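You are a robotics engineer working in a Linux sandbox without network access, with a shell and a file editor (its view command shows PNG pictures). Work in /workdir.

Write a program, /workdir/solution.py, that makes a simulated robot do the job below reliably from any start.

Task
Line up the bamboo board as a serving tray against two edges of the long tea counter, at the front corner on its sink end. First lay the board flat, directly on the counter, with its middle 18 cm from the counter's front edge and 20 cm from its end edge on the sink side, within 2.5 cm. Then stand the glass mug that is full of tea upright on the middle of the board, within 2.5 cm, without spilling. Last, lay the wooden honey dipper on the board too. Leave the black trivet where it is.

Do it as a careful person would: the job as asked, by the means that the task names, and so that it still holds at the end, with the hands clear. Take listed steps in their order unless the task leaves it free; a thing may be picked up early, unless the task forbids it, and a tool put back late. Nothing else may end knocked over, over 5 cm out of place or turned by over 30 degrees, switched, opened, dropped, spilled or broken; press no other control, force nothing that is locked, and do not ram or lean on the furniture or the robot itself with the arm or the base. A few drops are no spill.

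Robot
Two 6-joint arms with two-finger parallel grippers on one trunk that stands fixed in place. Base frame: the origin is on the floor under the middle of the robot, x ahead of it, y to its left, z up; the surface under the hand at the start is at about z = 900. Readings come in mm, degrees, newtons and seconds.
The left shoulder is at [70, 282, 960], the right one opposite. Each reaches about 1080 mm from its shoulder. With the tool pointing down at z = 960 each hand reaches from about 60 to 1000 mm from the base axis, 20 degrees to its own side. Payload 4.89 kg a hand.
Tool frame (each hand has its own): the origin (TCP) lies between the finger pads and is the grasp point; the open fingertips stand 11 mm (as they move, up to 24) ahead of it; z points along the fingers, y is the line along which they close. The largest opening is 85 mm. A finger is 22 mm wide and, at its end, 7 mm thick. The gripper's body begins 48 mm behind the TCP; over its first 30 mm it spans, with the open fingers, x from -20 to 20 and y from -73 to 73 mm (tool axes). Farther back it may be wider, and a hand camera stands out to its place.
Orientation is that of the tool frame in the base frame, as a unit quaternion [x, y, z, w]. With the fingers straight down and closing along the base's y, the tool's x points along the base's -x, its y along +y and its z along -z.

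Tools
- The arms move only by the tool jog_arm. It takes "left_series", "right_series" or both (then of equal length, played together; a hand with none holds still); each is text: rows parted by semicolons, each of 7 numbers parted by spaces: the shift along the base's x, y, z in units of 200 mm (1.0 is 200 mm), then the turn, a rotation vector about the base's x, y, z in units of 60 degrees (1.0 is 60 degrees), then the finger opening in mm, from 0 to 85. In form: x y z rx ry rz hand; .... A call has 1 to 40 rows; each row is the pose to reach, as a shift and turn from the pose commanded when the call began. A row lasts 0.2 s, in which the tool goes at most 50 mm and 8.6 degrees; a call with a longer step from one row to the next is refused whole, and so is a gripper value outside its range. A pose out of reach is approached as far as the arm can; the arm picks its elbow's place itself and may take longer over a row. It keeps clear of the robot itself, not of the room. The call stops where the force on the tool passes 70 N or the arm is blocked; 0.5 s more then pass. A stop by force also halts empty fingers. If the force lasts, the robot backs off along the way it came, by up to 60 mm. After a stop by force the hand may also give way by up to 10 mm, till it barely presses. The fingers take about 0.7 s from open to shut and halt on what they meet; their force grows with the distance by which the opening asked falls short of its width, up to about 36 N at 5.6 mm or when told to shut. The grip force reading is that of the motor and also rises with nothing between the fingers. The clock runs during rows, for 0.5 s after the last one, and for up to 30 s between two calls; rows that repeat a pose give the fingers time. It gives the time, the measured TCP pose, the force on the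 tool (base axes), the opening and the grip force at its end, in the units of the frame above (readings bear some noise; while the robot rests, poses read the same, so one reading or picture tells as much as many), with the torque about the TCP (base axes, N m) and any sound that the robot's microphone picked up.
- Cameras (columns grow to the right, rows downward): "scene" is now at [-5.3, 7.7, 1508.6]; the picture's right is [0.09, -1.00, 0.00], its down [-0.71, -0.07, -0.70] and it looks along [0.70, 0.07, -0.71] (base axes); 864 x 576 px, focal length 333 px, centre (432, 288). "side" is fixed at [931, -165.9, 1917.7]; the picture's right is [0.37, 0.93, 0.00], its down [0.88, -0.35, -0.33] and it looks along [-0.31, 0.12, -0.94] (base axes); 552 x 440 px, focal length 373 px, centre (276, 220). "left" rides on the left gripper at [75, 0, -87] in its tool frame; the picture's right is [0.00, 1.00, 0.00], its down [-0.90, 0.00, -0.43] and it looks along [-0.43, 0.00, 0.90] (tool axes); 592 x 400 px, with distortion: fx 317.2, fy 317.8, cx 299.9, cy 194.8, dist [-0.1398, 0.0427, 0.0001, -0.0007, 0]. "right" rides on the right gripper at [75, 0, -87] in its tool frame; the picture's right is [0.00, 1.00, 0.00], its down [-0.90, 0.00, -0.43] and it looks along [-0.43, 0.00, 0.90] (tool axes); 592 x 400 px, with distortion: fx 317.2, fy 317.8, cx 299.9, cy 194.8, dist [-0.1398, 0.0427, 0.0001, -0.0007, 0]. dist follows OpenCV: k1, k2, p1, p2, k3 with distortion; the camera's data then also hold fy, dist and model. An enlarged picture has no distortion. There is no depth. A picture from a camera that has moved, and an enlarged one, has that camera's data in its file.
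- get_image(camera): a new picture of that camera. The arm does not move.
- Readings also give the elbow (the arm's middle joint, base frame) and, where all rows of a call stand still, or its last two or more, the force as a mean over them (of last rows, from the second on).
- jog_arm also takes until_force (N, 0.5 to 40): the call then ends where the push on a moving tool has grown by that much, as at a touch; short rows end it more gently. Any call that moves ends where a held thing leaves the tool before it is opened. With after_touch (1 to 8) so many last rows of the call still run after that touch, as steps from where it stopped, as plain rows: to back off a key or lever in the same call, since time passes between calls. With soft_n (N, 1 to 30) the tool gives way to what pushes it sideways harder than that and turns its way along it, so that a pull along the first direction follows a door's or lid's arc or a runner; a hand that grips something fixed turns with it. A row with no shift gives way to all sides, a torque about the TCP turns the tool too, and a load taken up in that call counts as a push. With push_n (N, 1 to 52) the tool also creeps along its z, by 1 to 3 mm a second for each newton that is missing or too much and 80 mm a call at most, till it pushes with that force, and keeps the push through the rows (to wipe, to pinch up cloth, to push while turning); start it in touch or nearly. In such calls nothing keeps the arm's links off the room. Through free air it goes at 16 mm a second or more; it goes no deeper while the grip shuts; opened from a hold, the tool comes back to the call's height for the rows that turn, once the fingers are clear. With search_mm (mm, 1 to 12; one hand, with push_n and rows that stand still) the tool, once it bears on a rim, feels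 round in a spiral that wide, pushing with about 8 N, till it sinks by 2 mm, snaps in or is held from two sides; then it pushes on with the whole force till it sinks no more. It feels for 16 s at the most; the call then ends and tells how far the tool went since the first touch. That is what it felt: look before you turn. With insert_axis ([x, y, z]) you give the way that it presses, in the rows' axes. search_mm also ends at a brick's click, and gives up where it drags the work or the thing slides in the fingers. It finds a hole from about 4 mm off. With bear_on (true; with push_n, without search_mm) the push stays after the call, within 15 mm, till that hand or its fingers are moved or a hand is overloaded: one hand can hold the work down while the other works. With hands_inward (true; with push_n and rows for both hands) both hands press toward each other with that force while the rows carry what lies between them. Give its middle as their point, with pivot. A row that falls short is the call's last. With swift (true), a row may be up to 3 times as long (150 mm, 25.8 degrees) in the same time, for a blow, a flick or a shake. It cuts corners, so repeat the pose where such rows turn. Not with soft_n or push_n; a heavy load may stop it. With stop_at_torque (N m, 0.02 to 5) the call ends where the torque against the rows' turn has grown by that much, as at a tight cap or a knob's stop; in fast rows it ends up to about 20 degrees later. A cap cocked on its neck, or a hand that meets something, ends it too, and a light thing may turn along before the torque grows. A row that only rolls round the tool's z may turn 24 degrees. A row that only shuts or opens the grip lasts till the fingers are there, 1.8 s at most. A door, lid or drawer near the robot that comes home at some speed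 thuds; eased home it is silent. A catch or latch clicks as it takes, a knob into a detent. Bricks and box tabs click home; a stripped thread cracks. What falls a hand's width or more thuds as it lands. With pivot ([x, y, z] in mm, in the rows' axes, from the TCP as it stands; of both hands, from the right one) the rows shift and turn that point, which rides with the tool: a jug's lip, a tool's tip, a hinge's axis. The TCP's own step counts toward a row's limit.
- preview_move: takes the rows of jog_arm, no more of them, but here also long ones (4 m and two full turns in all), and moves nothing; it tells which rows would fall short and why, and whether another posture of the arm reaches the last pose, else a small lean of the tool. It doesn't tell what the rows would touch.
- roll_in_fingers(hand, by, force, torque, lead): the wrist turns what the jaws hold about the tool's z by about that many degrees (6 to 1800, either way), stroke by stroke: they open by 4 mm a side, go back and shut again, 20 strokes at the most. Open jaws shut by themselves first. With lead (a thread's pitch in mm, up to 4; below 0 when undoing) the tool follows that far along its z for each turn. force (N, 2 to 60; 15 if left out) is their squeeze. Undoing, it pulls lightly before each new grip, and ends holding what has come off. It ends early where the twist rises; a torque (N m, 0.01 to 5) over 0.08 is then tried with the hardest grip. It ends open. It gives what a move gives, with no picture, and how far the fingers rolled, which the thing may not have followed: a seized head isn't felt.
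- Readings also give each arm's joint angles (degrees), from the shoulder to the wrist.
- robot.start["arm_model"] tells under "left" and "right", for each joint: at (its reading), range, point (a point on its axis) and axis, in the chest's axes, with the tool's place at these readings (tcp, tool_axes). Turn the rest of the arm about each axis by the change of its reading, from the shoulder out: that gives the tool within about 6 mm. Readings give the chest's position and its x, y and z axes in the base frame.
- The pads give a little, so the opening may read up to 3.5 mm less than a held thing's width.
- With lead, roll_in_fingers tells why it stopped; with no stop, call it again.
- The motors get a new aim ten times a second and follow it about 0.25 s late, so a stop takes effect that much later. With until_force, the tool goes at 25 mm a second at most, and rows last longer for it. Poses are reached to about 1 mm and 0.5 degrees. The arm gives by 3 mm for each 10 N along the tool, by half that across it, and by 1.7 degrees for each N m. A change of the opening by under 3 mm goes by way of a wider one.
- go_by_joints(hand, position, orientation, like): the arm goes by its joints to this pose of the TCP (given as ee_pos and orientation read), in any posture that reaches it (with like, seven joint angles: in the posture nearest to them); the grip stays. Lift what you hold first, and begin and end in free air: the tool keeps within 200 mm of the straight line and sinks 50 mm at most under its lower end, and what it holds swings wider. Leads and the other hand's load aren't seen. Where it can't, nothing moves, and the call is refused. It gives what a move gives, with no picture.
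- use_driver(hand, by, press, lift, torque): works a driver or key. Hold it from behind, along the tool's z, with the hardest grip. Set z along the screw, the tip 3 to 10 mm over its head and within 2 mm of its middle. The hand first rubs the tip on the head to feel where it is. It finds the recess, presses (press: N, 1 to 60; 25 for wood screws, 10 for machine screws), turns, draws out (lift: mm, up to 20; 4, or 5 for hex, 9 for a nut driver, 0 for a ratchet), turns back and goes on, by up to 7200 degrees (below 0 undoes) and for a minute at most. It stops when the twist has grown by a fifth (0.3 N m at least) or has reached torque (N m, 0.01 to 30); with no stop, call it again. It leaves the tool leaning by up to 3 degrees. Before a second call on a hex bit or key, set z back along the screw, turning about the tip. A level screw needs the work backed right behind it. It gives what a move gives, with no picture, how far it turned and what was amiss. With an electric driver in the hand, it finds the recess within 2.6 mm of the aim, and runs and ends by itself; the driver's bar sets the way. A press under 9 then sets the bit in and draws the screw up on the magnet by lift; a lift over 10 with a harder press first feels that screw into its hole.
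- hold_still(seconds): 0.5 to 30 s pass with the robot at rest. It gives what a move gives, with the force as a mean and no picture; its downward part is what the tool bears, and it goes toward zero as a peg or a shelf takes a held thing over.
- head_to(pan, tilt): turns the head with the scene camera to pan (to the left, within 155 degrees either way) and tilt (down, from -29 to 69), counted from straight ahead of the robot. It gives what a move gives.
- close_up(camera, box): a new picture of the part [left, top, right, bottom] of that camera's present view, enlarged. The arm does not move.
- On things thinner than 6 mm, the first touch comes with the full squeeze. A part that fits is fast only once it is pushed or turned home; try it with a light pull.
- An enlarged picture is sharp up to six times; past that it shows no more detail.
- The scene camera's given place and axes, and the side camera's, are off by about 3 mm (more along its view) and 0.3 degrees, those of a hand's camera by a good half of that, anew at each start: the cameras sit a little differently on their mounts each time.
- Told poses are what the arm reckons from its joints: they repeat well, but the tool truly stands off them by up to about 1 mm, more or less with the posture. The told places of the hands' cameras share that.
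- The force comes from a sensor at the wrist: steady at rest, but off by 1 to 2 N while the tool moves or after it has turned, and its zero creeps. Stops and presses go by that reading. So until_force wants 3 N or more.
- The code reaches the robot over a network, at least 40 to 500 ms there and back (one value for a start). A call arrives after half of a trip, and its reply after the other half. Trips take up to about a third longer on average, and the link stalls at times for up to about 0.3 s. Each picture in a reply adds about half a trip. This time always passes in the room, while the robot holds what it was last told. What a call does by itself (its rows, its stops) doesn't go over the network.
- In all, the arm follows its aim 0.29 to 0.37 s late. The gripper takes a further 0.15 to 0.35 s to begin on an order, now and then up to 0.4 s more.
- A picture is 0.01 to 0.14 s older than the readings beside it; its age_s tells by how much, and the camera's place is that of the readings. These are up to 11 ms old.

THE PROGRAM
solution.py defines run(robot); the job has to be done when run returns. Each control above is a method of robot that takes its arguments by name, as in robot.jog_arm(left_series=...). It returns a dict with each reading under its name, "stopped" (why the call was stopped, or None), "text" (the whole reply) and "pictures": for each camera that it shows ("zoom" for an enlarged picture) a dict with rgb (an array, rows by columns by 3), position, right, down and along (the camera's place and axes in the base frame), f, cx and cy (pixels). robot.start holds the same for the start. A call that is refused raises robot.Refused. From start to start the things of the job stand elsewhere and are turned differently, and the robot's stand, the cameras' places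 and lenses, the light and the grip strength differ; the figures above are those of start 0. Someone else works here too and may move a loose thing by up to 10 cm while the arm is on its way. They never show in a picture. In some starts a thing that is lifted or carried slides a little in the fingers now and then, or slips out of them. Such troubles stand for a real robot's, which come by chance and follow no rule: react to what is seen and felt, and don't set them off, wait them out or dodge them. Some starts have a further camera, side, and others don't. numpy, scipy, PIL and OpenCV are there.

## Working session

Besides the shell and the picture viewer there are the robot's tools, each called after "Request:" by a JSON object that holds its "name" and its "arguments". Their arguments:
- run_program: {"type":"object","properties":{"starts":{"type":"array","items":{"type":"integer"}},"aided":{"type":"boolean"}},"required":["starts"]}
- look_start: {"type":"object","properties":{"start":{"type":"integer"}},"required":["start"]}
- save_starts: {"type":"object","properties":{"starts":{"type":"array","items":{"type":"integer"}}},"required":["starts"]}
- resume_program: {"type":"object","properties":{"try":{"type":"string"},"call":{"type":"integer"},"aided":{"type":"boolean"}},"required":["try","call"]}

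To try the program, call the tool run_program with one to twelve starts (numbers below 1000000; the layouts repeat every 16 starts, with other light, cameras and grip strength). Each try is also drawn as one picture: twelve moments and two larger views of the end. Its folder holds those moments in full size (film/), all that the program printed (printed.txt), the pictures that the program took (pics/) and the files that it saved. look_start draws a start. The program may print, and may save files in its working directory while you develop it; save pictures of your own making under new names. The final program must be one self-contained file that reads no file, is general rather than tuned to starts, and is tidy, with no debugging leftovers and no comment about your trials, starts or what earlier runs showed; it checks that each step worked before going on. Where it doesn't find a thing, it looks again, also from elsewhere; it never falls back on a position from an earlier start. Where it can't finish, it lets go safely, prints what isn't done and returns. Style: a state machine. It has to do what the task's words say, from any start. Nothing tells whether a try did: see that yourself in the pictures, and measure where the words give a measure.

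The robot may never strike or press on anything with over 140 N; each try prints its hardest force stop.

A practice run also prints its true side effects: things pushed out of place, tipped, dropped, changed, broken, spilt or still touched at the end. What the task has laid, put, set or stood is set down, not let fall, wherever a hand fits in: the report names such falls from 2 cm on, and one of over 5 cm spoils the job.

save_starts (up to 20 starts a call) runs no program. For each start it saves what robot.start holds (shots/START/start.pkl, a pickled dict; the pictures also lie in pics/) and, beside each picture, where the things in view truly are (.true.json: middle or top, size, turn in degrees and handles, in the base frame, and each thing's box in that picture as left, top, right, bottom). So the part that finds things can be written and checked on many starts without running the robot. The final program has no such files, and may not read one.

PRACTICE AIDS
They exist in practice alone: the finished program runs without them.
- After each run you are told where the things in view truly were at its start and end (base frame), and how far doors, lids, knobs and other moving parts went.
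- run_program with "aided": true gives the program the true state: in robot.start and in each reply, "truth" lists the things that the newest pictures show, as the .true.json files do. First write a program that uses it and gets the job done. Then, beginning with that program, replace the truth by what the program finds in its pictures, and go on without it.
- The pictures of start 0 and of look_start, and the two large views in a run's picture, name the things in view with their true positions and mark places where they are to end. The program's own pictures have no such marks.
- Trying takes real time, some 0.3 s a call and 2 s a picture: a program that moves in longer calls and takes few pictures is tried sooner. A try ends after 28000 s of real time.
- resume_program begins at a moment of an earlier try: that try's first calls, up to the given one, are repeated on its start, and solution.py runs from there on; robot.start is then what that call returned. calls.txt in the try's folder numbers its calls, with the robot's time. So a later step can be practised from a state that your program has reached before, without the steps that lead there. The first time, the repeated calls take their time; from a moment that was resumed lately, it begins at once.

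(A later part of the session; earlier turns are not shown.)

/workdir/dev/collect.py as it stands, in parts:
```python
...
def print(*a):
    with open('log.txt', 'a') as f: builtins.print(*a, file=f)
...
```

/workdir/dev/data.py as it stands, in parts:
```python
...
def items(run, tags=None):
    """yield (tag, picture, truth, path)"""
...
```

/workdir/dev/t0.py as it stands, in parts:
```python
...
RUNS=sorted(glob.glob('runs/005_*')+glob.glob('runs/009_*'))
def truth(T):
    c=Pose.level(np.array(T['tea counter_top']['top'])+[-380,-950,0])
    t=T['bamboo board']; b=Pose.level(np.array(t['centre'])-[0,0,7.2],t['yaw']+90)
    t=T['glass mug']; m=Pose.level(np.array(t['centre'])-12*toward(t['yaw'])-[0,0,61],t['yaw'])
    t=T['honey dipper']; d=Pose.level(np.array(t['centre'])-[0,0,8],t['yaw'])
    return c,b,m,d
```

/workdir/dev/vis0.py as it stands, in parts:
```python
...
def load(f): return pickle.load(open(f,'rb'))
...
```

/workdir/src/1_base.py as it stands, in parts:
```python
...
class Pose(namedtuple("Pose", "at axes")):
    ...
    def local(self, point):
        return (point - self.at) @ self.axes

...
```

View /workdir/pics/a.png

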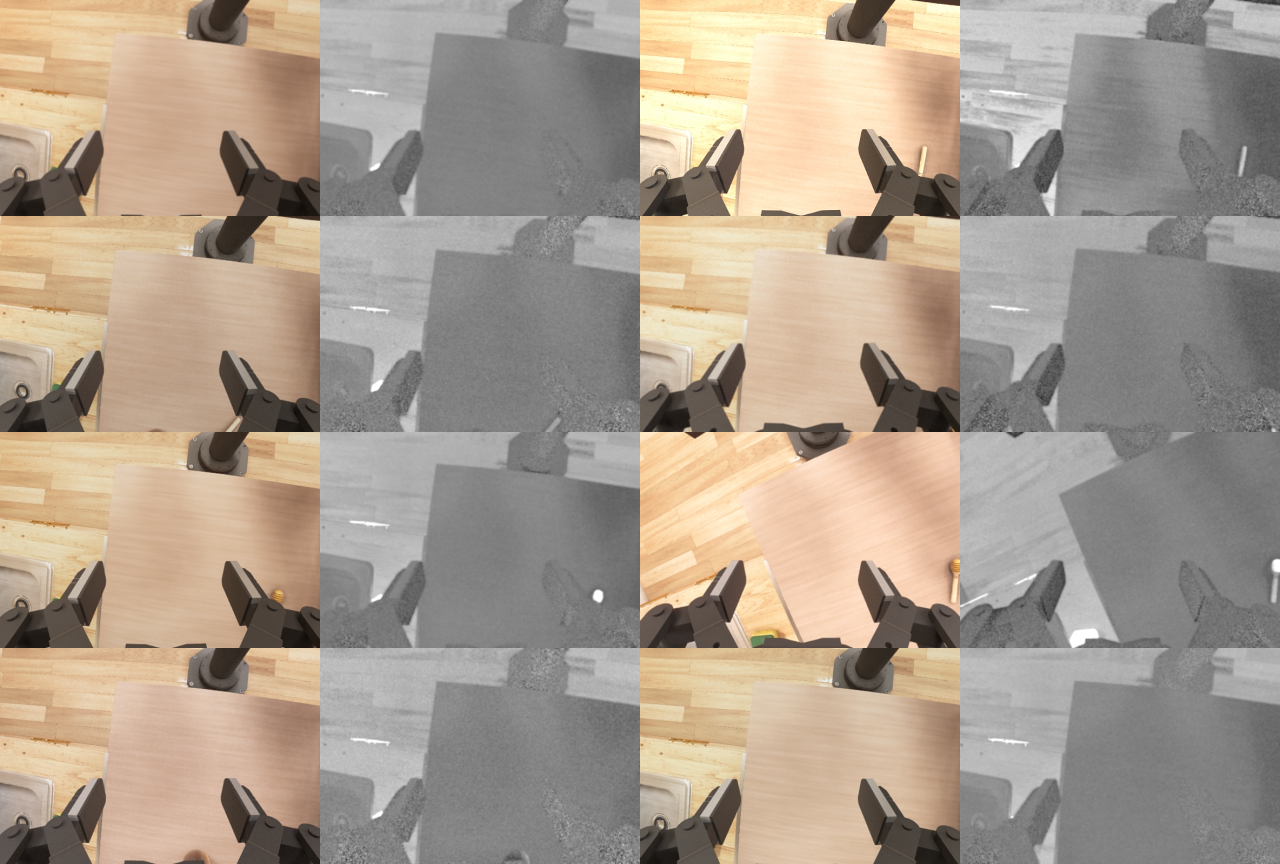

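```bash
cd /workdir && ls && ls src dev && cat src/1_base.py
```

```text
dev
pics
runs
shots
solution.py
src
start0
tab.py
dev:
collect.py
data.py
lib0.py
mont.py
spy.py
t0.py
vis0.py

src:
1_base.py
2_vision.py
"""Lay the bamboo board at the tea counter's corner, then put the mug of tea and the honey dipper on it.

Lengths are in mm, angles in degrees, places in the robot's base frame.
"""
from collections import Counter, namedtuple
from enum import Enum, auto
from itertools import product

import cv2
import numpy as np
from scipy import ndimage, optimize
from scipy.spatial.transform import Rotation

# The task.
FROM_FRONT, FROM_END = 180.0, 200.0
TOLERANCE = 15.0

# The things.
NOMINAL_HEIGHT = 900.0
COUNTER_DEPTH, COUNTER_THICKNESS = 760.0, 30.0
BOARD_HALF = np.array([150.0, 110.0])
BOARD_THICKNESS, BOARD_CORNER = 15.0, 25.0
TRIVET_HEIGHT = 18.0
MUG_HEIGHT, RIM_RADIUS = 121.0, 40.0
TEA_LEVEL, TEA_RADIUS = 92.0, 32.0
HANDLE_REACH, HANDLE_TOP = 64.0, 97.0
DIPPER_HALF, DIPPER_AXIS = 54.0, 8.0

# The robot.
HANDS = ("left", "right")
SIDE = {"left": 1.0, "right": -1.0}
OPEN = 85.0
TIP_OPEN, TIP_SHUT, FINGER_HALF = 11.0, 24.0, 11.0
CAMERA_PLACE = np.array([75.0, 0.0, -87.0])
CAMERA_AIM = np.array([-0.309, 0.0, 0.951])
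TRAVEL_HEIGHT = 235.0

UP = np.array([0.0, 0.0, 1.0])


class Setback(Exception):
    """A step did not work out; the job has to be looked over again."""


# ---------------------------------------------------------------- geometry

def length(v):
    return np.linalg.norm(v, axis=-1)


def unit(v):
    return v / np.maximum(length(v), 1e-9)[..., None]


def toward(angle):
    """Level unit vector(s) at that angle from the base's x."""
    a = np.radians(angle)
    return np.stack([np.cos(a), np.sin(a), np.zeros_like(a)], axis=-1)


def bearing(v):
    return np.degrees(np.arctan2(v[..., 1], v[..., 0]))


def wrap(angle, period=360.0):
    return (angle + period / 2) % period - period / 2


def rotation(vector):
    return Rotation.from_rotvec(np.array(vector, float), degrees=True).as_matrix()


def turn_between(first, second):
    return Rotation.from_matrix(second @ first.T).as_rotvec(degrees=True)


def tool_axes(heading, pitch):
    """Fingers pointing along heading and pitch below level, closing along a level line."""
    return rotation(UP * heading) @ rotation([0, 90 + pitch, 0])


def lattice(xs, ys, z=0.0):
    x, y = np.meshgrid(xs, ys, indexing="ij")
    return np.stack([x, y, np.full(x.shape, float(z))], axis=-1)


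class Pose(namedtuple("Pose", "at axes")):
    """A frame. A thing's frame has its origin under the thing's middle."""

    @staticmethod
    def level(at, yaw=0.0):
        return Pose(np.array(at, float), rotation(UP * yaw))

    @property
    def yaw(self):
        return bearing(self.axes[:, 0])

    def point(self, local):
        return self.at + np.asarray(local, float) @ self.axes.T

    def local(self, point):
        return (point - self.at) @ self.axes

    def shifted(self, by):
        return Pose(self.at + by, self.axes)

    def carried(self, source, target):
        """This pose after riding along with a frame that goes from source to target."""
        return Pose(target.point(source.local(self.at)), target.axes @ source.axes.T @ self.axes)

    def blend(self, other, share):
        turn = turn_between(self.axes, other.axes)
        return Pose(self.at + share * (other.at - self.at), rotation(share * turn) @ self.axes)

    def apart(self, other):
        """Level distance between the origins."""
        return length((self.at - other.at)[:2])


# ---------------------------------------------------------------- arms

class Arm:
    """Reach and wrist roll of one arm, with its elbow up and its wrist as at the start."""

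    def __init__(self, model, chest):
        joints, tcp = np.array(model["point"]), np.array(model["tcp"])
        across, fingers = np.array(model["axis"][1]), np.array(model["tool_axes"][2])
        self.base = joints[0] + chest
        self.span = sum(length(np.cross(joints[b] - joints[a], across)) for a, b in ((1, 3), (3, 4)))
        self.tool = (tcp - joints[5]) @ fingers
        wrist = tcp - self.tool * fingers
        self.link = length(wrist - joints[5])
        self.offset = (wrist - joints[0]) @ across

    def _wrist(self, at, fingers):
        """The wrist from the base, the normal of the arm's plane and the way of the link to the wrist."""
        wrist = at - self.tool * fingers - self.base
        aside = np.degrees(np.arcsin(np.clip(self.offset / length(wrist[..., :2]), -1, 1)))
        across = toward(bearing(wrist) - aside + 90)
        return wrist, across, unit(np.cross(fingers, across))

    def roll(self, pose):
        """Angle of the last joint. The pose may hold many frames."""
        x, y, z = np.moveaxis(pose.axes, -1, 0)
        link = self._wrist(pose.at, z)[2]
        return np.degrees(np.arctan2((link * y).sum(-1), -(link * x).sum(-1)))

    def rolled(self, at, fingers, roll):
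        x = rotation(fingers * roll) @ -self._wrist(at, fingers)[2]
        return Pose(at, np.column_stack([x, np.cross(fingers, x), fingers]))

    def reaches(self, pose, spare=8.0):
        """Whether the pose is clear of the arm's limits. The pose may hold many frames."""
        fingers = pose.axes[..., 2]
        wrist, across, link = self._wrist(pose.at, fingers)
        stretch = length(wrist - self.link * link - self.offset * across)
        return ((stretch > 240) & (stretch < self.span - spare)
                & (abs((fingers * across).sum(-1)) < 0.9) & (abs(self.roll(pose)) < 162))

    def drawn_in(self, pose):
        """The pose, moved toward the arm's base as far as it takes to reach it."""
        inward = toward(bearing(self.base - pose.at))
        options = (pose.shifted(inward * step) for step in range(0, 400, 10))
        return next((option for option in options if self.reaches(option, 15)), pose)

    def viewpoint(self, target, eye):
        """A pose that aims the hand's camera at target, from as near to eye as the arm allows."""
        inward = toward(bearing(self.base - eye))
        spins = np.arange(0.0, 360.0, 10.0)[:, None]
        options = []
        for step in range(0, 900, 15):
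            place = eye + inward * step
            sight = unit(target - place)
            axes = rotation(spins * sight) @ Rotation.align_vectors([sight], [CAMERA_AIM])[0].as_matrix()
            poses = Pose(place - axes @ CAMERA_PLACE, axes)
            costs = step + 0.2 * abs(self.roll(poses))
            options += [(costs[i], Pose(poses.at[i], axes[i])) for i in np.flatnonzero(self.reaches(poses, 20))]
        if not options:
            raise Setback("no viewpoint is within reach")
        return min(options, key=lambda option: option[0])[1]


def hand_spheres(opening):
    """Centres (tool frame) and radii of spheres that enclose the hand, its camera and the wrist."""
    half = opening / 2
    tip = TIP_SHUT - (TIP_SHUT - TIP_OPEN) * (opening / OPEN) ** 2
    finger = [(0, half + 3, tip - 9, 11), (0, half + 6, -7, 12), (0, 0.75 * half + 24, -30, 19),
              (0, 0.4 * half + 39, -52, 19), (0, 52, -75, 19), (0, 25, -95, 28)]
    body = [(0, 0, -75, 28), (0, 0, -125, 42), (0, 0, -170, 42), (0, 0, -215, 45), (0, 0, -260, 50),
            (84, 0, -100, 24), (55, 0, -112, 12), (-40, 0, -100, 28)]
    spheres = np.array(finger + [(x, -y, z, r) for x, y, z, r in finger] + body, float)
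    return spheres[:, :3], spheres[:, 3]


class Rig:
    """The robot's controls, in terms of poses in the base frame."""

    def __init__(self, robot):
        self.robot = robot
        self.reading = robot.start
        chest = np.array(robot.start["chest position"])
        self.arms = {hand: Arm(robot.start["arm_model"][hand], chest) for hand in HANDS}
        self.aims = {hand: self.pose(hand) for hand in HANDS}
        self.grips = {hand: min(self.opening(hand), OPEN) for hand in HANDS}

    def pose(self, hand):
        return Pose(np.array(self.reading[hand + "_ee_pos"], float),
                    Rotation.from_quat(self.reading[hand + "_orientation"]).as_matrix())

    def opening(self, hand):
        return self.reading[hand + "_opening"]

    def _play(self, tracks, sprung=False, **options):
        """Run one pose a row for each hand. True if nothing stopped them and they arrived.

        Sprung hands press on something, so they are expected to stand off their aims.
        """
        for first in range(0, len(next(iter(tracks.values()))), 40):
            series = {}
            for hand, track in tracks.items():
                start, rows = self.aims[hand], track[first:first + 40]
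                numbers = ([*(row.at - start.at) / 200, *turn_between(start.axes, row.axes) / 60, self.grips[hand]]
                           for row in rows)
                series[hand + "_series"] = "; ".join(" ".join(f"{n:.5f}" for n in row) for row in numbers)
            self.reading = self.robot.jog_arm(**series, **options)
            arrived = not self.reading["stopped"]
            for hand, track in tracks.items():
                aim, pose = track[:first + 40][-1], self.pose(hand)
                miss = length(pose.at - aim.at) + 2 * length(turn_between(aim.axes, pose.axes))
                arrived = arrived and miss < (20 if sprung else 10)
                self.aims[hand] = aim
            if not arrived:
                self.aims.update({hand: self.pose(hand) for hand in tracks})
                return False
        return True

    @staticmethod
    def _shares(rows):
        """Progress at each row of a move that eases in and out and is no faster than 1 / rows a row."""
        count = int(np.ceil(rows)) + 2
        steps = np.minimum(np.minimum(np.arange(count), np.arange(count)[::-1]) + 1, 3)
        return np.cumsum(steps) / steps.sum()

    def move(self, goals, speed=150.0, spin=30.0, **options):
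        """Straight to the goals, at speed mm and spin degrees a second. True if they got there."""
        rows = max(max(length(goal.at - self.aims[hand].at) / speed,
                       length(turn_between(self.aims[hand].axes, goal.axes)) / spin) * 5
                   for hand, goal in goals.items())
        return self._play({hand: [self.aims[hand].blend(goal, share) for share in self._shares(rows)]
                           for hand, goal in goals.items()}, **options)

    def travel(self, goals):
        """Empty hands through free air, each rolling the way round that its last joint allows."""
        def between(hand, share):
            arm, start, goal = self.arms[hand], self.aims[hand], goals[hand]
            at, fingers, roll = (a + share * (b - a) for a, b in (
                (start.at, goal.at), (start.axes[:, 2], goal.axes[:, 2]), (arm.roll(start), arm.roll(goal))))
            return arm.rolled(at, unit(fingers), roll)

        rows = 0.0
        for hand in goals:
            path = [between(hand, share) for share in np.linspace(0, 1, 21)]
            rows = max(rows, *(20 * max(length(b.at - a.at) / 45, length(turn_between(a.axes, b.axes)) / 7.8)
                               for a, b in zip(path, path[1:])))
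        if rows > 0.05 and not self._play({hand: [between(hand, s) for s in self._shares(rows)] for hand in goals}):
            raise Setback("an arm was held up on its way")

    def grip(self, hands, opening):
        """Set the fingers of these hands and wait for them."""
        hands = [hand for hand in hands if self.grips[hand] != opening]
        if hands:
            self.grips.update({hand: opening for hand in hands})
            self._play({hand: [self.aims[hand]] * 4 for hand in hands})

    def picture(self, camera):
        return View(self.robot.get_image(camera=camera)["pictures"][camera])

    def close_up(self, camera, whole, points):
        """An enlarged picture of that part of the camera's whole view in which the points lie."""
        pixels = whole.project(points).reshape(-1, 2)
        low = np.clip(np.nanmin(pixels, axis=0), 0, whole.size - 40)
        high = np.clip(np.nanmax(pixels, axis=0), low + 40, whole.size)
        box = [int(n) for n in (*low, *high)]
        return View(self.robot.close_up(camera=camera, box=box)["pictures"]["zoom"])
```

```bash
cd /workdir && cat src/2_vision.py dev/collect.py dev/spy.py dev/data.py dev/t0.py dev/mont.py
```

```text
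# ---------------------------------------------------------------- seeing

LIGHT, YELLOW, WARM = range(3)


class View:
    """A picture with its camera. Its tones are logarithmic, so that exposure and colour cast only shift them."""

    def __init__(self, picture):
        self.camera = picture
        self.eye = np.array(picture["position"], float)
        self.axes = np.column_stack([picture["right"], picture["down"], picture["along"]])
        self.size = np.array(picture["rgb"].shape[1::-1])
        red, green, blue = cv2.split(np.log(cv2.GaussianBlur(picture["rgb"].astype(np.float32), (0, 0), 0.8) + 8))
        self.tones = cv2.merge([(red + green) / 2, 2 * green - red - blue, red - blue])

    def project(self, points):
        x, y, z = np.moveaxis((points - self.eye) @ self.axes, -1, 0)
        z = np.where(z > 1, z, np.nan)
        x, y = x / z, y / z
        k1, k2, p1, p2, k3 = self.camera.get("dist", np.zeros(5))
        r2 = x * x + y * y
        radial = 1 + r2 * (k1 + r2 * (k2 + r2 * k3))
        u = x * radial + 2 * p1 * x * y + p2 * (r2 + 2 * x * x)
        v = y * radial + 2 * p2 * x * y + p1 * (r2 + 2 * y * y)
        focal = self.camera["f"]
        return np.stack([self.camera["cx"] + focal * u, self.camera["cy"] + self.camera.get("fy", focal) * v], axis=-1)

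    def sample(self, points, image=None):
        """The tones (or another image of this view) where the points appear; NaN outside the picture."""
        image = self.tones if image is None else image
        pixels = np.nan_to_num(self.project(points) - 0.5, nan=-9).clip(-9, 9999).astype(np.float32)
        values = cv2.remap(image, pixels.reshape(len(pixels), -1, 2), None, cv2.INTER_LINEAR, borderValue=(np.nan,) * 4)
        return values.reshape(pixels.shape[:-1] + image.shape[2:])


import pickle, builtins
def print(*a):
    with open('log.txt', 'a') as f: builtins.print(*a, file=f)
class Spy:
    def __init__(s, robot):
        s._r = robot; s.start = robot.start; s.Refused = robot.Refused; s.T = {}; s.n = 0; s.tag = ''; s._note(robot.start, 'start')
    def _note(s, r, what):
        for t in r.get('truth') or []:
            k = t['name']+('_top' if 'top' in t else '')
            o = s.T.get(k)
            if o and k not in ('dried flower', 'spice jar', 'lid', 'ginger slice') and 'centre' in t and 'yaw' in t and (np.abs(np.array(o['centre'])-t['centre']).max() > 2 or abs(wrap(o['yaw']-t['yaw'])) > 3 or abs(o['tilt']-t['tilt']) > 3):
                print('   T', s.n, s.tag, k, o['centre'], o['yaw'], '->', t['centre'], t['yaw'], t['tilt'])
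            s.T[k] = t
    def __getattr__(s, name):
        f = getattr(s._r, name)
        def g(**kw):
            r = f(**kw); s.n += 1; s._note(r, name)
            for c, p in (r.get('pictures') or {}).items():
                pickle.dump(({k: v for k, v in p.items() if k != 'rgb'}, dict(s.T), 'pics/%03d_%s.png' % (s.n, c)), open('%03d_%s.pkl' % (s.n, s.tag), 'wb'))
            if r.get('stopped'): print('   stop', s.n, s.tag, r['stopped'][:90])
            return r
        return g
def run(robot):
    spy = Spy(robot); rig = Rig(spy); T = spy.T
    def pic(tag, cam): spy.tag = tag; return rig.picture(cam)
    def park(): rig.travel({h: Pose(np.array([400., 570*SIDE[h], 1200]), tool_axes(0, 90)) for h in HANDS})
    ct = np.array(T['tea counter_top']['top']); corner = Pose.level(ct+[-380, -950, 0]); goal = Pose.level(corner.point([180, 200, 0]))
    def board():
        t = T['bamboo board']; return Pose.level(np.array(t['centre'])-[0, 0, 7.5], t['yaw']+90)
    def mug():
        t = T['glass mug']; return Pose.level(np.array(t['centre'])-12*toward(t['yaw'])-[0, 0, 61], t['yaw'])
    def dip():
        t = T['honey dipper']; return Pose.level(np.array(t['centre'])-[0, 0, 8], t['yaw'])
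    park(); spy.head_to(pan=0, tilt=42)
    whole = pic('whole', 'scene')
    def zone(tag): spy.tag = tag; rig.close_up('scene', whole, corner.point(np.array([[0,40,0],[0,800,0],[760,0,140],[760,900,140]])))
    zone('zone0')
    R, L = rig.arms['right'], rig.arms['left']
    rig.travel({'right': R.viewpoint(corner.point([110, 130, 0]), corner.point([150, 170, 400]))}); pic('corner', 'right')
    def hands(b, gap, h):
        return {k: Pose(b.point([0, SIDE[k]*(121+gap), 12+h]), b.axes@tool_axes(-90*SIDE[k], 90)) for k in HANDS}
    rig.travel(hands(board(), 15, 215)); pic('boardL', 'left'); pic('boardR', 'right')
    rig.move(hands(board(), 15, 90)); spy.tag='low'
    rig.move(hands(board(), 15, 30)); spy.tag='low'
    b = board(); rig.move(hands(b, 15, 30))
    rig.move(hands(b, 15, 0), until_force=6); rig.move(hands(b, -7, 0), speed=20, sprung=True)
    def sep(): print('sep', round(length(rig.pose('left').at-rig.pose('right').at), 1), rig.reading['left_force'], rig.reading['right_force'])
    sep(); rig.move(hands(b, -7, 22), speed=30, sprung=True); sep(); zone('lifted')
    rig.move(hands(goal, -7, 40), speed=90, sprung=True); sep(); zone('carried')
    rig.move(hands(goal, -7, -1), until_force=10, sprung=True); sep()
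    rig.move(hands(goal, 15, 1), speed=30); rig.move(hands(goal, 15, 230)); pic('laidL', 'left'); pic('laidR', 'right')
    park(); zone('zone1')
    for k in range(3):
        m = mug()
        rig.travel({'right': R.viewpoint(m.point([0, 0, 100]), m.point([0, 0, 350]))}); v = pic('mugtop', 'right')
        if mug().apart(m) > 5: continue
        spy.tag = 'mugzoom'; rig.close_up('right', v, m.point(85*toward(np.arange(0, 360, 30))+[0, 0, 100]))
        rad = bearing(m.at-R.base)
        opts = [(abs(wrap(m.yaw+a-rad))+0.5*abs(wrap(a, 180)), m.yaw+a) for a in [*range(-48, 49, 6), *range(162, 199, 6)]]
        hd = min(opts)[1]; d = toward(hd); g = Pose(m.at-9*d+91*UP, tool_axes(hd, 45)); print('heading', wrap(hd), wrap(hd-rad), R.reaches(g))
        pre = g.shifted(-85*d)
        rig.travel({'right': R.drawn_in(pre.shifted(150*UP))})
        rig.move({'right': pre}); pic('mugpre', 'right')
        if mug().apart(m) > 5:
            rig.move({'right': R.drawn_in(pre.shifted(150*UP))}); continue
        rig.move({'right': g}, until_force=5); rig.grip(['right'], 0); print('op', rig.opening('right')); 
        rig.move({'right': g.shifted(38*UP)}, speed=40); print('op', rig.opening('right')); 
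        hd2 = 60
        g2 = g.carried(m, Pose.level(goal.at+15*UP, m.yaw+hd2-hd))
        rig.move({'right': g2.shifted(23*UP)}, speed=80, spin=15); print('op', rig.opening('right')); pic('mugcarry', 'right')
        for tl in (np.random.default_rng(int(m.at[0])).uniform(-9, 9), 0):
            f0 = Pose.level(goal.at+38*UP); rig.move({'right': g2.shifted(23*UP).carried(f0, Pose(f0.at, rotation(g2.axes[:, 1]*tl)))})
            T['tool'] = dict(at=rig.pose('right').at, axes=rig.pose('right').axes, tl=tl)
            spy.tag = 'held'; rig.close_up('scene', whole, goal.at+np.array(list(product((-80, 80), (-80, 80), (10, 170)))))
        rig.move({'right': g2.shifted(-8*UP)}, speed=12, until_force=6); print('down', rig.pose('right').at-g2.at)
        rig.grip(['right'], 85); rig.move({'right': rig.aims['right'].shifted(-85*toward(hd2))}, speed=60)
        rig.move({'right': rig.aims['right'].shifted(140*UP)})
        break
    park(); zone('zone2')
    for k in range(3):
        p = dip(); h = 'left' if p.at[1] > 0 else 'right'; A = rig.arms[h]
        rig.travel({h: A.viewpoint(p.at, p.at+340*UP)}); pic('diptop', h)
        if dip().apart(p) > 5: park(); zone('zone2'); continue
        rig.travel({h: A.viewpoint(p.at, p.at+[-40, 170*SIDE[h], 340])}); pic('dipside', h)
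        opts = []
        for flip, lean in product((0, 180), range(-45, 46, 15)):
            ax = tool_axes(p.yaw+flip, 90+lean); at = p.point([-15, 0, 0])-ax@[0, 0, 18]
            at[2] = 901.5-min((ax@[s, 0, 24])[2] for s in (-11, 11)); g = Pose(at, ax)
            c, r = hand_spheres(30); cl = 99
            for n, t in T.items():
                if 'centre' in t and 'size' in t and ('jar' in n or 'bottle' in n):
                    q = g.point(c)-t['centre']; cl = min(cl, (np.hypot(np.maximum(length(q[:, :2])-38, 0), np.maximum(g.point(c)[:, 2]-t['foot_top_z'][1], 0))-r).min())
            if A.reaches(g) and A.reaches(g.shifted(40*UP)): opts.append((abs(lean)+0.1*abs(A.roll(g))-3*min(cl, 20), flip, lean, cl, g))
        if not opts: print('NO DIPPER GRASP'); break
        o = min(opts, key=lambda o: o[0]); print(o[:4]); g = o[4]
        rig.travel({h: A.drawn_in(g.shifted(210*UP))}); rig.grip([h], 30)
        rig.move({h: g.shifted(40*UP)}); pic('dippre', h)
        if dip().apart(p) > 5: rig.move({h: A.drawn_in(g.shifted(210*UP))}); rig.grip([h], 85); park(); zone('zone2'); continue
        rig.move({h: g}, until_force=5); rig.grip([h], 0); print('op', rig.opening(h))
        rig.move({h: g.shifted(35*UP)}, speed=50); pic('diplift', h)
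        ys = min((0, 180), key=lambda y: abs(wrap(y-p.yaw)))
        g2 = g.carried(p, Pose.level(goal.point([70*np.sign(-g.carried(p, Pose.level(p.at, ys)).axes[0, 2]-1e-3), 72, 15]), ys))
        rig.move({h: g2.shifted([0, 110, 20])}, speed=100); rig.move({h: g2.shifted(20*UP)}, speed=80); pic('dipcarry', h); print('op', rig.opening(h))
        rig.move({h: g2.shifted(-6*UP)}, speed=12, until_force=4); rig.grip([h], 26); rig.move({h: rig.aims[h].shifted(200*UP)}); rig.grip([h], 85)
        rig.travel({h: A.viewpoint(goal.at, goal.at+380*UP)}); pic('endtop', h)
        break
    park(); zone('zone3')
import pickle, builtins
def print(*a):
    with open('log.txt', 'a') as f: builtins.print(*a, file=f)
class Spy:
    def __init__(s, robot):
        s._r = robot; s.start = robot.start; s.Refused = robot.Refused; s.T = {}; s.n = 0; s.tag = ''; s._note(robot.start, 'start')
    def _note(s, r, what):
        for t in r.get('truth') or []:
            k = t['name']+('_top' if 'top' in t else '')
            o = s.T.get(k)
            if o and k not in ('dried flower', 'spice jar', 'lid', 'ginger slice') and 'centre' in t and 'yaw' in t and (np.abs(np.array(o['centre'])-t['centre']).max() > 2 or abs(wrap(o['yaw']-t['yaw'])) > 3 or abs(o['tilt']-t['tilt']) > 3):
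                print('   T', s.n, s.tag, k, o['centre'], o['yaw'], '->', t['centre'], t['yaw'], t['tilt'])
            s.T[k] = t
    def __getattr__(s, name):
        f = getattr(s._r, name)
        def g(**kw):
            r = f(**kw); s.n += 1; s._note(r, name)
            for c, p in (r.get('pictures') or {}).items():
                pickle.dump(({k: v for k, v in p.items() if k != 'rgb'}, dict(s.T), 'pics/%03d_%s.png' % (s.n, c)), open('%03d_%s.pkl' % (s.n, s.tag), 'wb'))
            if r.get('stopped'): print('   stop', s.n, s.tag, r['stopped'][:90])
            return r
        return g
import glob, pickle, os, cv2, numpy as np
def items(run, tags=None):
    """yield (tag, picture, truth, path)"""
    pk=sorted(glob.glob(run+'/[0-9]*.pkl'))
    pn=[p for p in sorted(glob.glob(run+'/pics/*.png')) if not os.path.basename(p).startswith('000')]
    pn=pn[len(pn)-len(pk):]
    for f,png in zip(pk,pn):
        tag=os.path.basename(f)[4:-4]
        if tags and tag not in tags: continue
        p,T,_=pickle.load(open(f,'rb')); p['rgb']=cv2.imread(png)[...,::-1].copy()
        yield tag,p,T,png
def montage(ims,out,cols,w,labels=None):
    h=max(int(i.shape[0]*w/i.shape[1]) for i in ims)
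    M=np.zeros((h*((len(ims)+cols-1)//cols),w*cols,3),np.uint8)
    for k,i in enumerate(ims):
        if i.ndim==2: i=np.dstack([i]*3)
        i=cv2.resize(np.ascontiguousarray(np.nan_to_num(i).clip(0,255).astype(np.uint8)),(w,int(i.shape[0]*w/i.shape[1])),interpolation=cv2.INTER_AREA)
        if labels: cv2.putText(i,str(labels[k]),(2,12),0,.42,(0,0,255),1,cv2.LINE_AA)
        M[(k//cols)*h:(k//cols)*h+i.shape[0],(k%cols)*w:(k%cols+1)*w]=i
    cv2.imwrite(out,M[...,::-1])
if __name__=='__main__':
    import sys
    L=[(r[-3:]+' '+t,p['rgb']) for r in sys.argv[4:] for t,p,_,_ in items(r,sys.argv[3].split(',') if sys.argv[3]!='all' else None)]
    montage([l[1] for l in L],'pics/a.png',int(sys.argv[1]),int(sys.argv[2]),[l[0] for l in L])
import sys; sys.path[:0]=['dev','.']
exec(open('src/1_base.py').read()+open('src/2_vision.py').read())
from data import *
import warnings; warnings.filterwarnings('error')
np.set_printoptions(precision=2,suppress=True,linewidth=200)
RUNS=sorted(glob.glob('runs/005_*')+glob.glob('runs/009_*'))
def truth(T):
    c=Pose.level(np.array(T['tea counter_top']['top'])+[-380,-950,0])
    t=T['bamboo board']; b=Pose.level(np.array(t['centre'])-[0,0,7.2],t['yaw']+90)
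    t=T['glass mug']; m=Pose.level(np.array(t['centre'])-12*toward(t['yaw'])-[0,0,61],t['yaw'])
    t=T['honey dipper']; d=Pose.level(np.array(t['centre'])-[0,0,8],t['yaw'])
    return c,b,m,d
import sys
from PIL import Image, ImageDraw
out,cols,w=sys.argv[1],int(sys.argv[2]),int(sys.argv[3]); fs=sys.argv[4:]
ims=[Image.open(f).convert('RGB') for f in fs]
h=max(int(i.height*w/i.width) for i in ims)
M=Image.new('RGB',(cols*w,h*((len(ims)+cols-1)//cols)))
for k,i in enumerate(ims):
    i=i.resize((w,int(i.height*w/i.width)),Image.LANCZOS); ImageDraw.Draw(i).text((2,2),fs[k][-34:],fill=(0,0,255))
    M.paste(i,((k%cols)*w,(k//cols)*h))
M.save(out)
```

```bash
cd /workdir && sed -i "s/warnings.filterwarnings('error')/warnings.filterwarnings('error',category=RuntimeWarning)/" dev/t0.py && python3 dev/data.py 4 430 all runs/009_start23 2>&1 | tail -3; nproc; python3 -c "
import pickle,glob
p,T,_=pickle.load(open(sorted(glob.glob('runs/009_start23/*.pkl'))[0],'rb'))
for k,v in T.items(): print(k,{a:b for a,b in v.items() if a not in('name','box')})
"
```

```text
2
bamboo board {'centre': [610.0, 300.0, 925.0], 'size': [220.0, 300.0, 15.0], 'yaw': -90.0, 'tilt': 0, 'foot_top_z': [918.0, 933.0]}
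tea counter_top {'top': [830.0, 600.0, 900.0], 'size': [1840.0, 720.0], 'yaw': -90.0}
glass mug {'centre': [993.0, -257.0, 961.0], 'size': [104.0, 80.0, 121.0], 'yaw': -84.0, 'tilt': 0, 'foot_top_z': [900.0, 1021.0]}
bamboo board_top {'top': [610.0, 300.0, 933.0], 'size': [190.0, 270.0], 'yaw': -93.0}
honey dipper {'centre': [890.0, 186.0, 908.0], 'size': [108.0, 22.0, 22.0], 'yaw': -83.0, 'tilt': 4, 'foot_top_z': [893.0, 923.0]}
tea strainer {'centre': [550.0, 800.0, 924.0], 'size': [184.0, 65.0, 47.0], 'yaw': -90.0, 'tilt': 0, 'foot_top_z': [900.0, 947.0], 'handles': [[550.0, 840.0, 914.0]]}
```

View /workdir/pics/a.png

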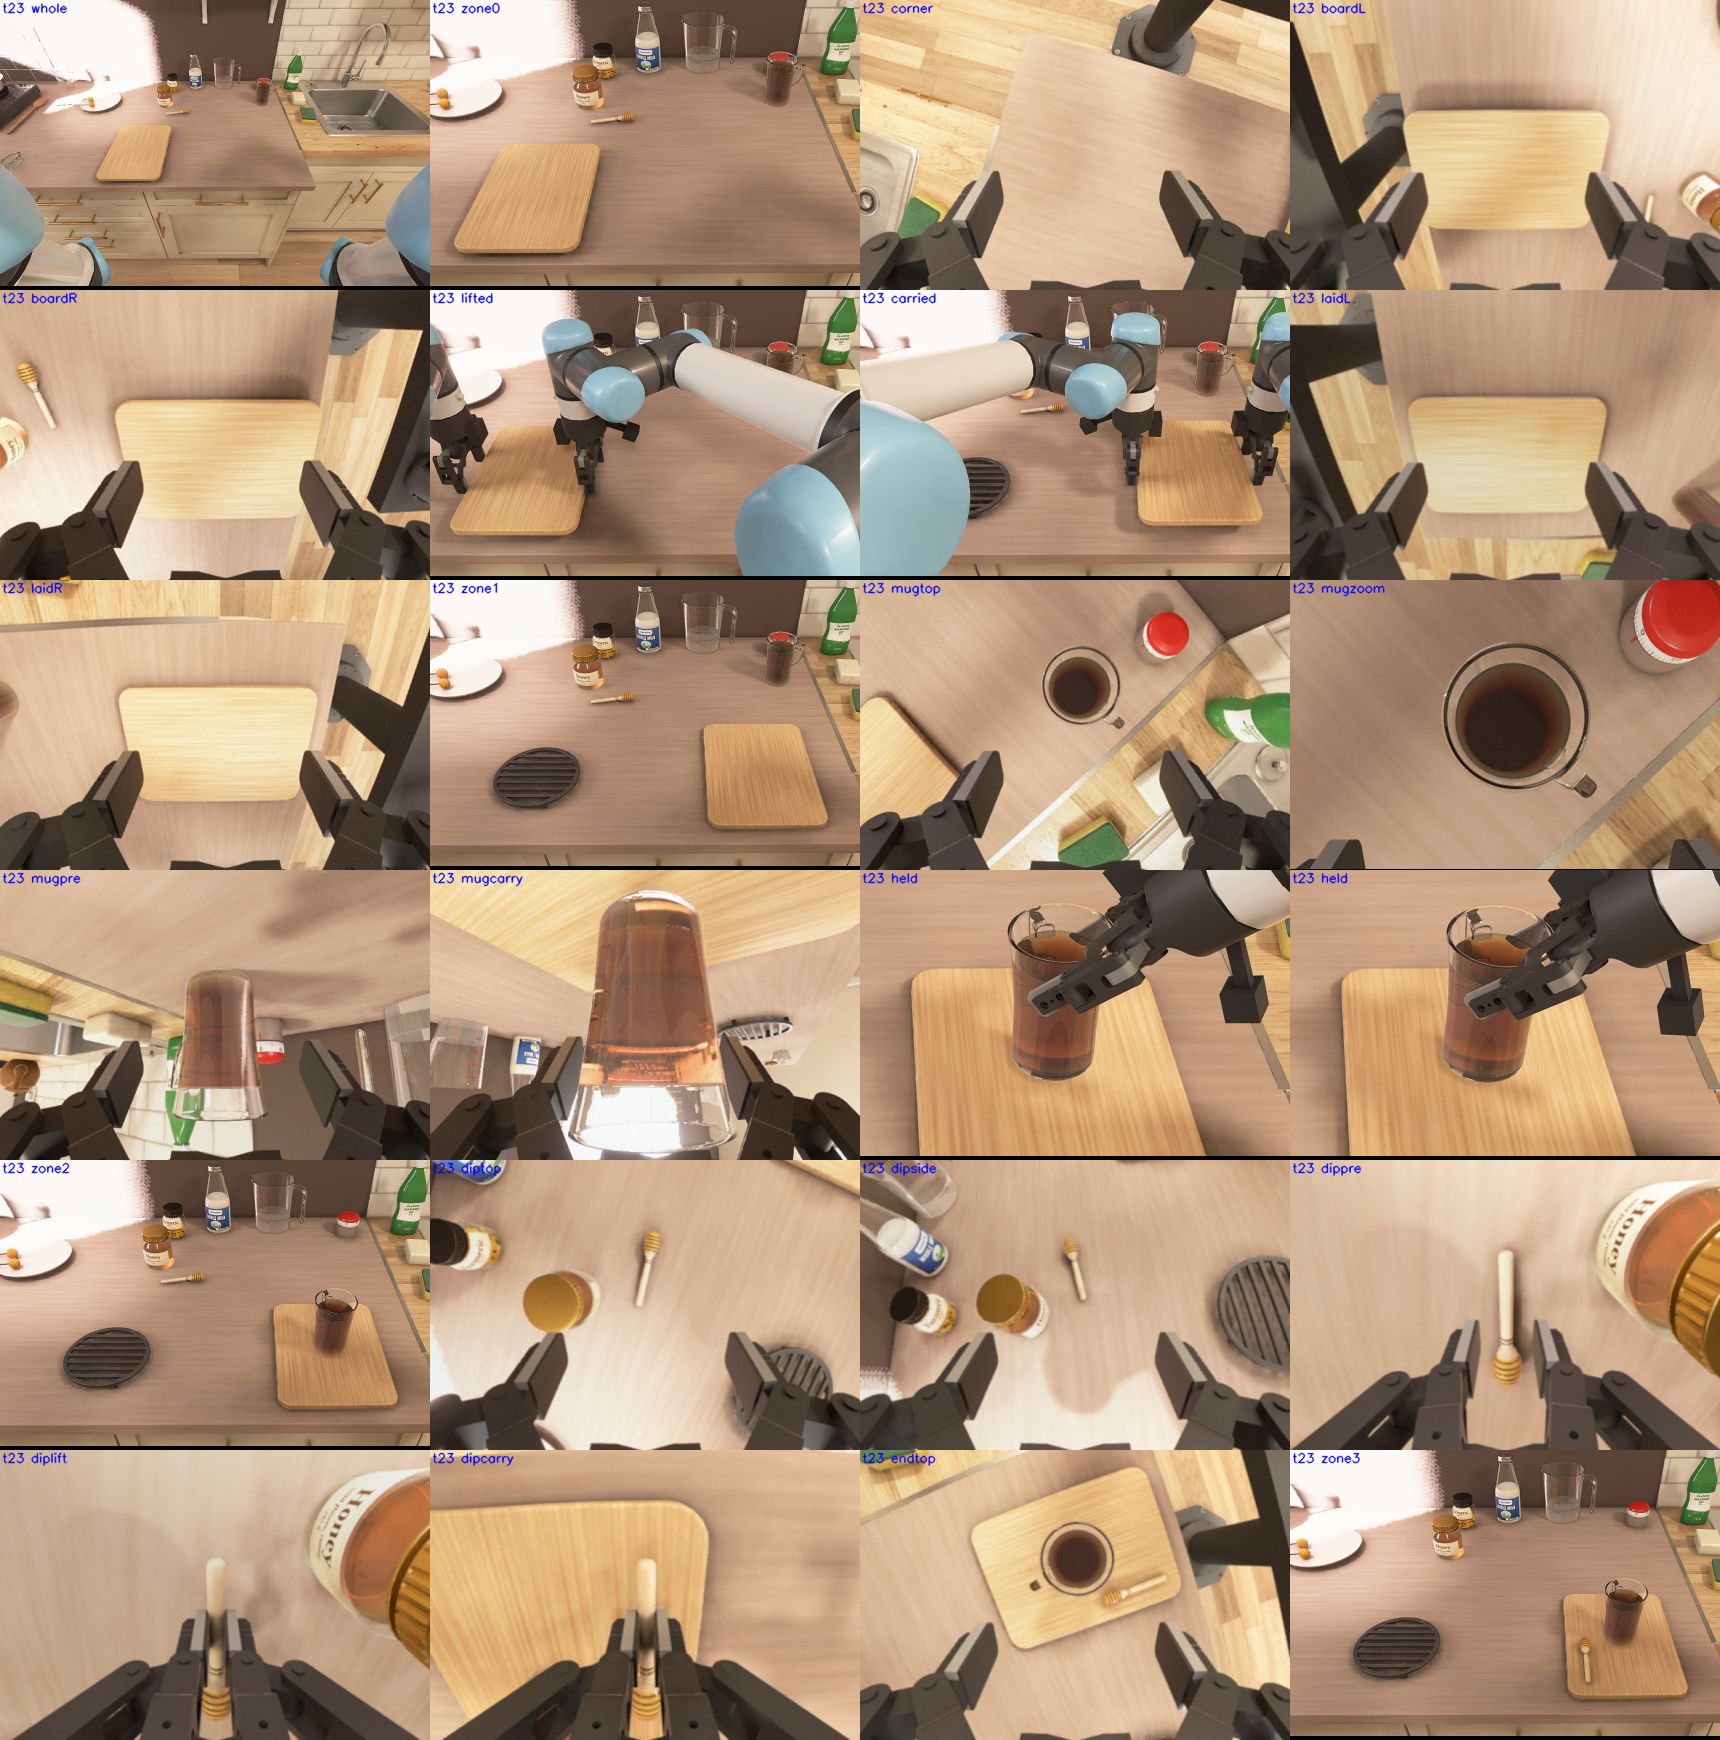

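```bash
cd /workdir && cat > dev/t1.py <<'EOF'
exec(open('dev/t0.py').read())
for r in RUNS:
    for tag,p,T,_ in items(r,['whole']):
        c,b,m,d=truth(T)
        print(r[-2:],c.at[:2],'mug',c.local(m.at)[:2].round(),round(m.yaw),'dip',c.local(d.at)[:2],round(d.yaw),'board',c.local(b.at),round(b.yaw))
EOF
python3 dev/t1.py 2>&1 | tail -20; python3 dev/data.py 4 480 whole runs/005_* runs/009_* 2>&1 | tail -3
```

```text
16 [ 450. -400.] mug [478. 213.] 50 dip [509. 487.] -8 board [160.  650.   17.8] 0
17 [ 400. -400.] mug [446. 120.] 87 dip [401. 517.] 3 board [160.  650.   17.8] 0
18 [ 400. -400.] mug [513.  74.] 131 dip [275. 438.] -2 board [160.  650.   17.8] 0
19 [ 400. -400.] mug [468. 316.] 170 dip [502. 588.] -84 board [160.  650.   17.8] 0
20 [ 400. -450.] mug [460. 160.] 172 dip [416. 325.] -31 board [160.  650.   17.8] 0
21 [ 450. -350.] mug [468. 160.] 46 dip [425. 449.] -154 board [160.  650.   17.8] 0
22 [ 400. -400.] mug [455. 308.] -94 dip [369. 495.] 81 board [160.  650.   17.8] 0
23 [ 450. -350.] mug [542. 105.] -84 dip [440. 536.] -83 board [160.  650.   17.8] 0
24 [ 450. -400.] mug [454. 368.] -126 dip [305. 424.] -178 board [160.  650.   17.8] 0
25 [ 450. -400.] mug [434.  70.] 56 dip [463. 405.] 130 board [160.  650.   17.8] 0
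26 [ 500. -400.] mug [559.  62.] -73 dip [394. 406.] 161 board [160.  650.   17.8] 0
27 [ 450. -400.] mug [390. 246.] 0 dip [425. 487.] 108 board [160.  650.   17.8] 0
28 [ 450. -400.] mug [415. 251.] 84 dip [524. 627.] 40 board [160.  650.   17.8] 0
29 [ 450. -400.] mug [447.  82.] 170 dip [471. 184.] 28 board [160.  650.   17.8] 0
30 [ 450. -450.] mug [471. 172.] 154 dip [363. 404.] -157 board [160.  650.   17.8] 0
31 [ 500. -400.] mug [405. 269.] -23 dip [382. 561.] -51 board [160.  650.   17.8] 0
```

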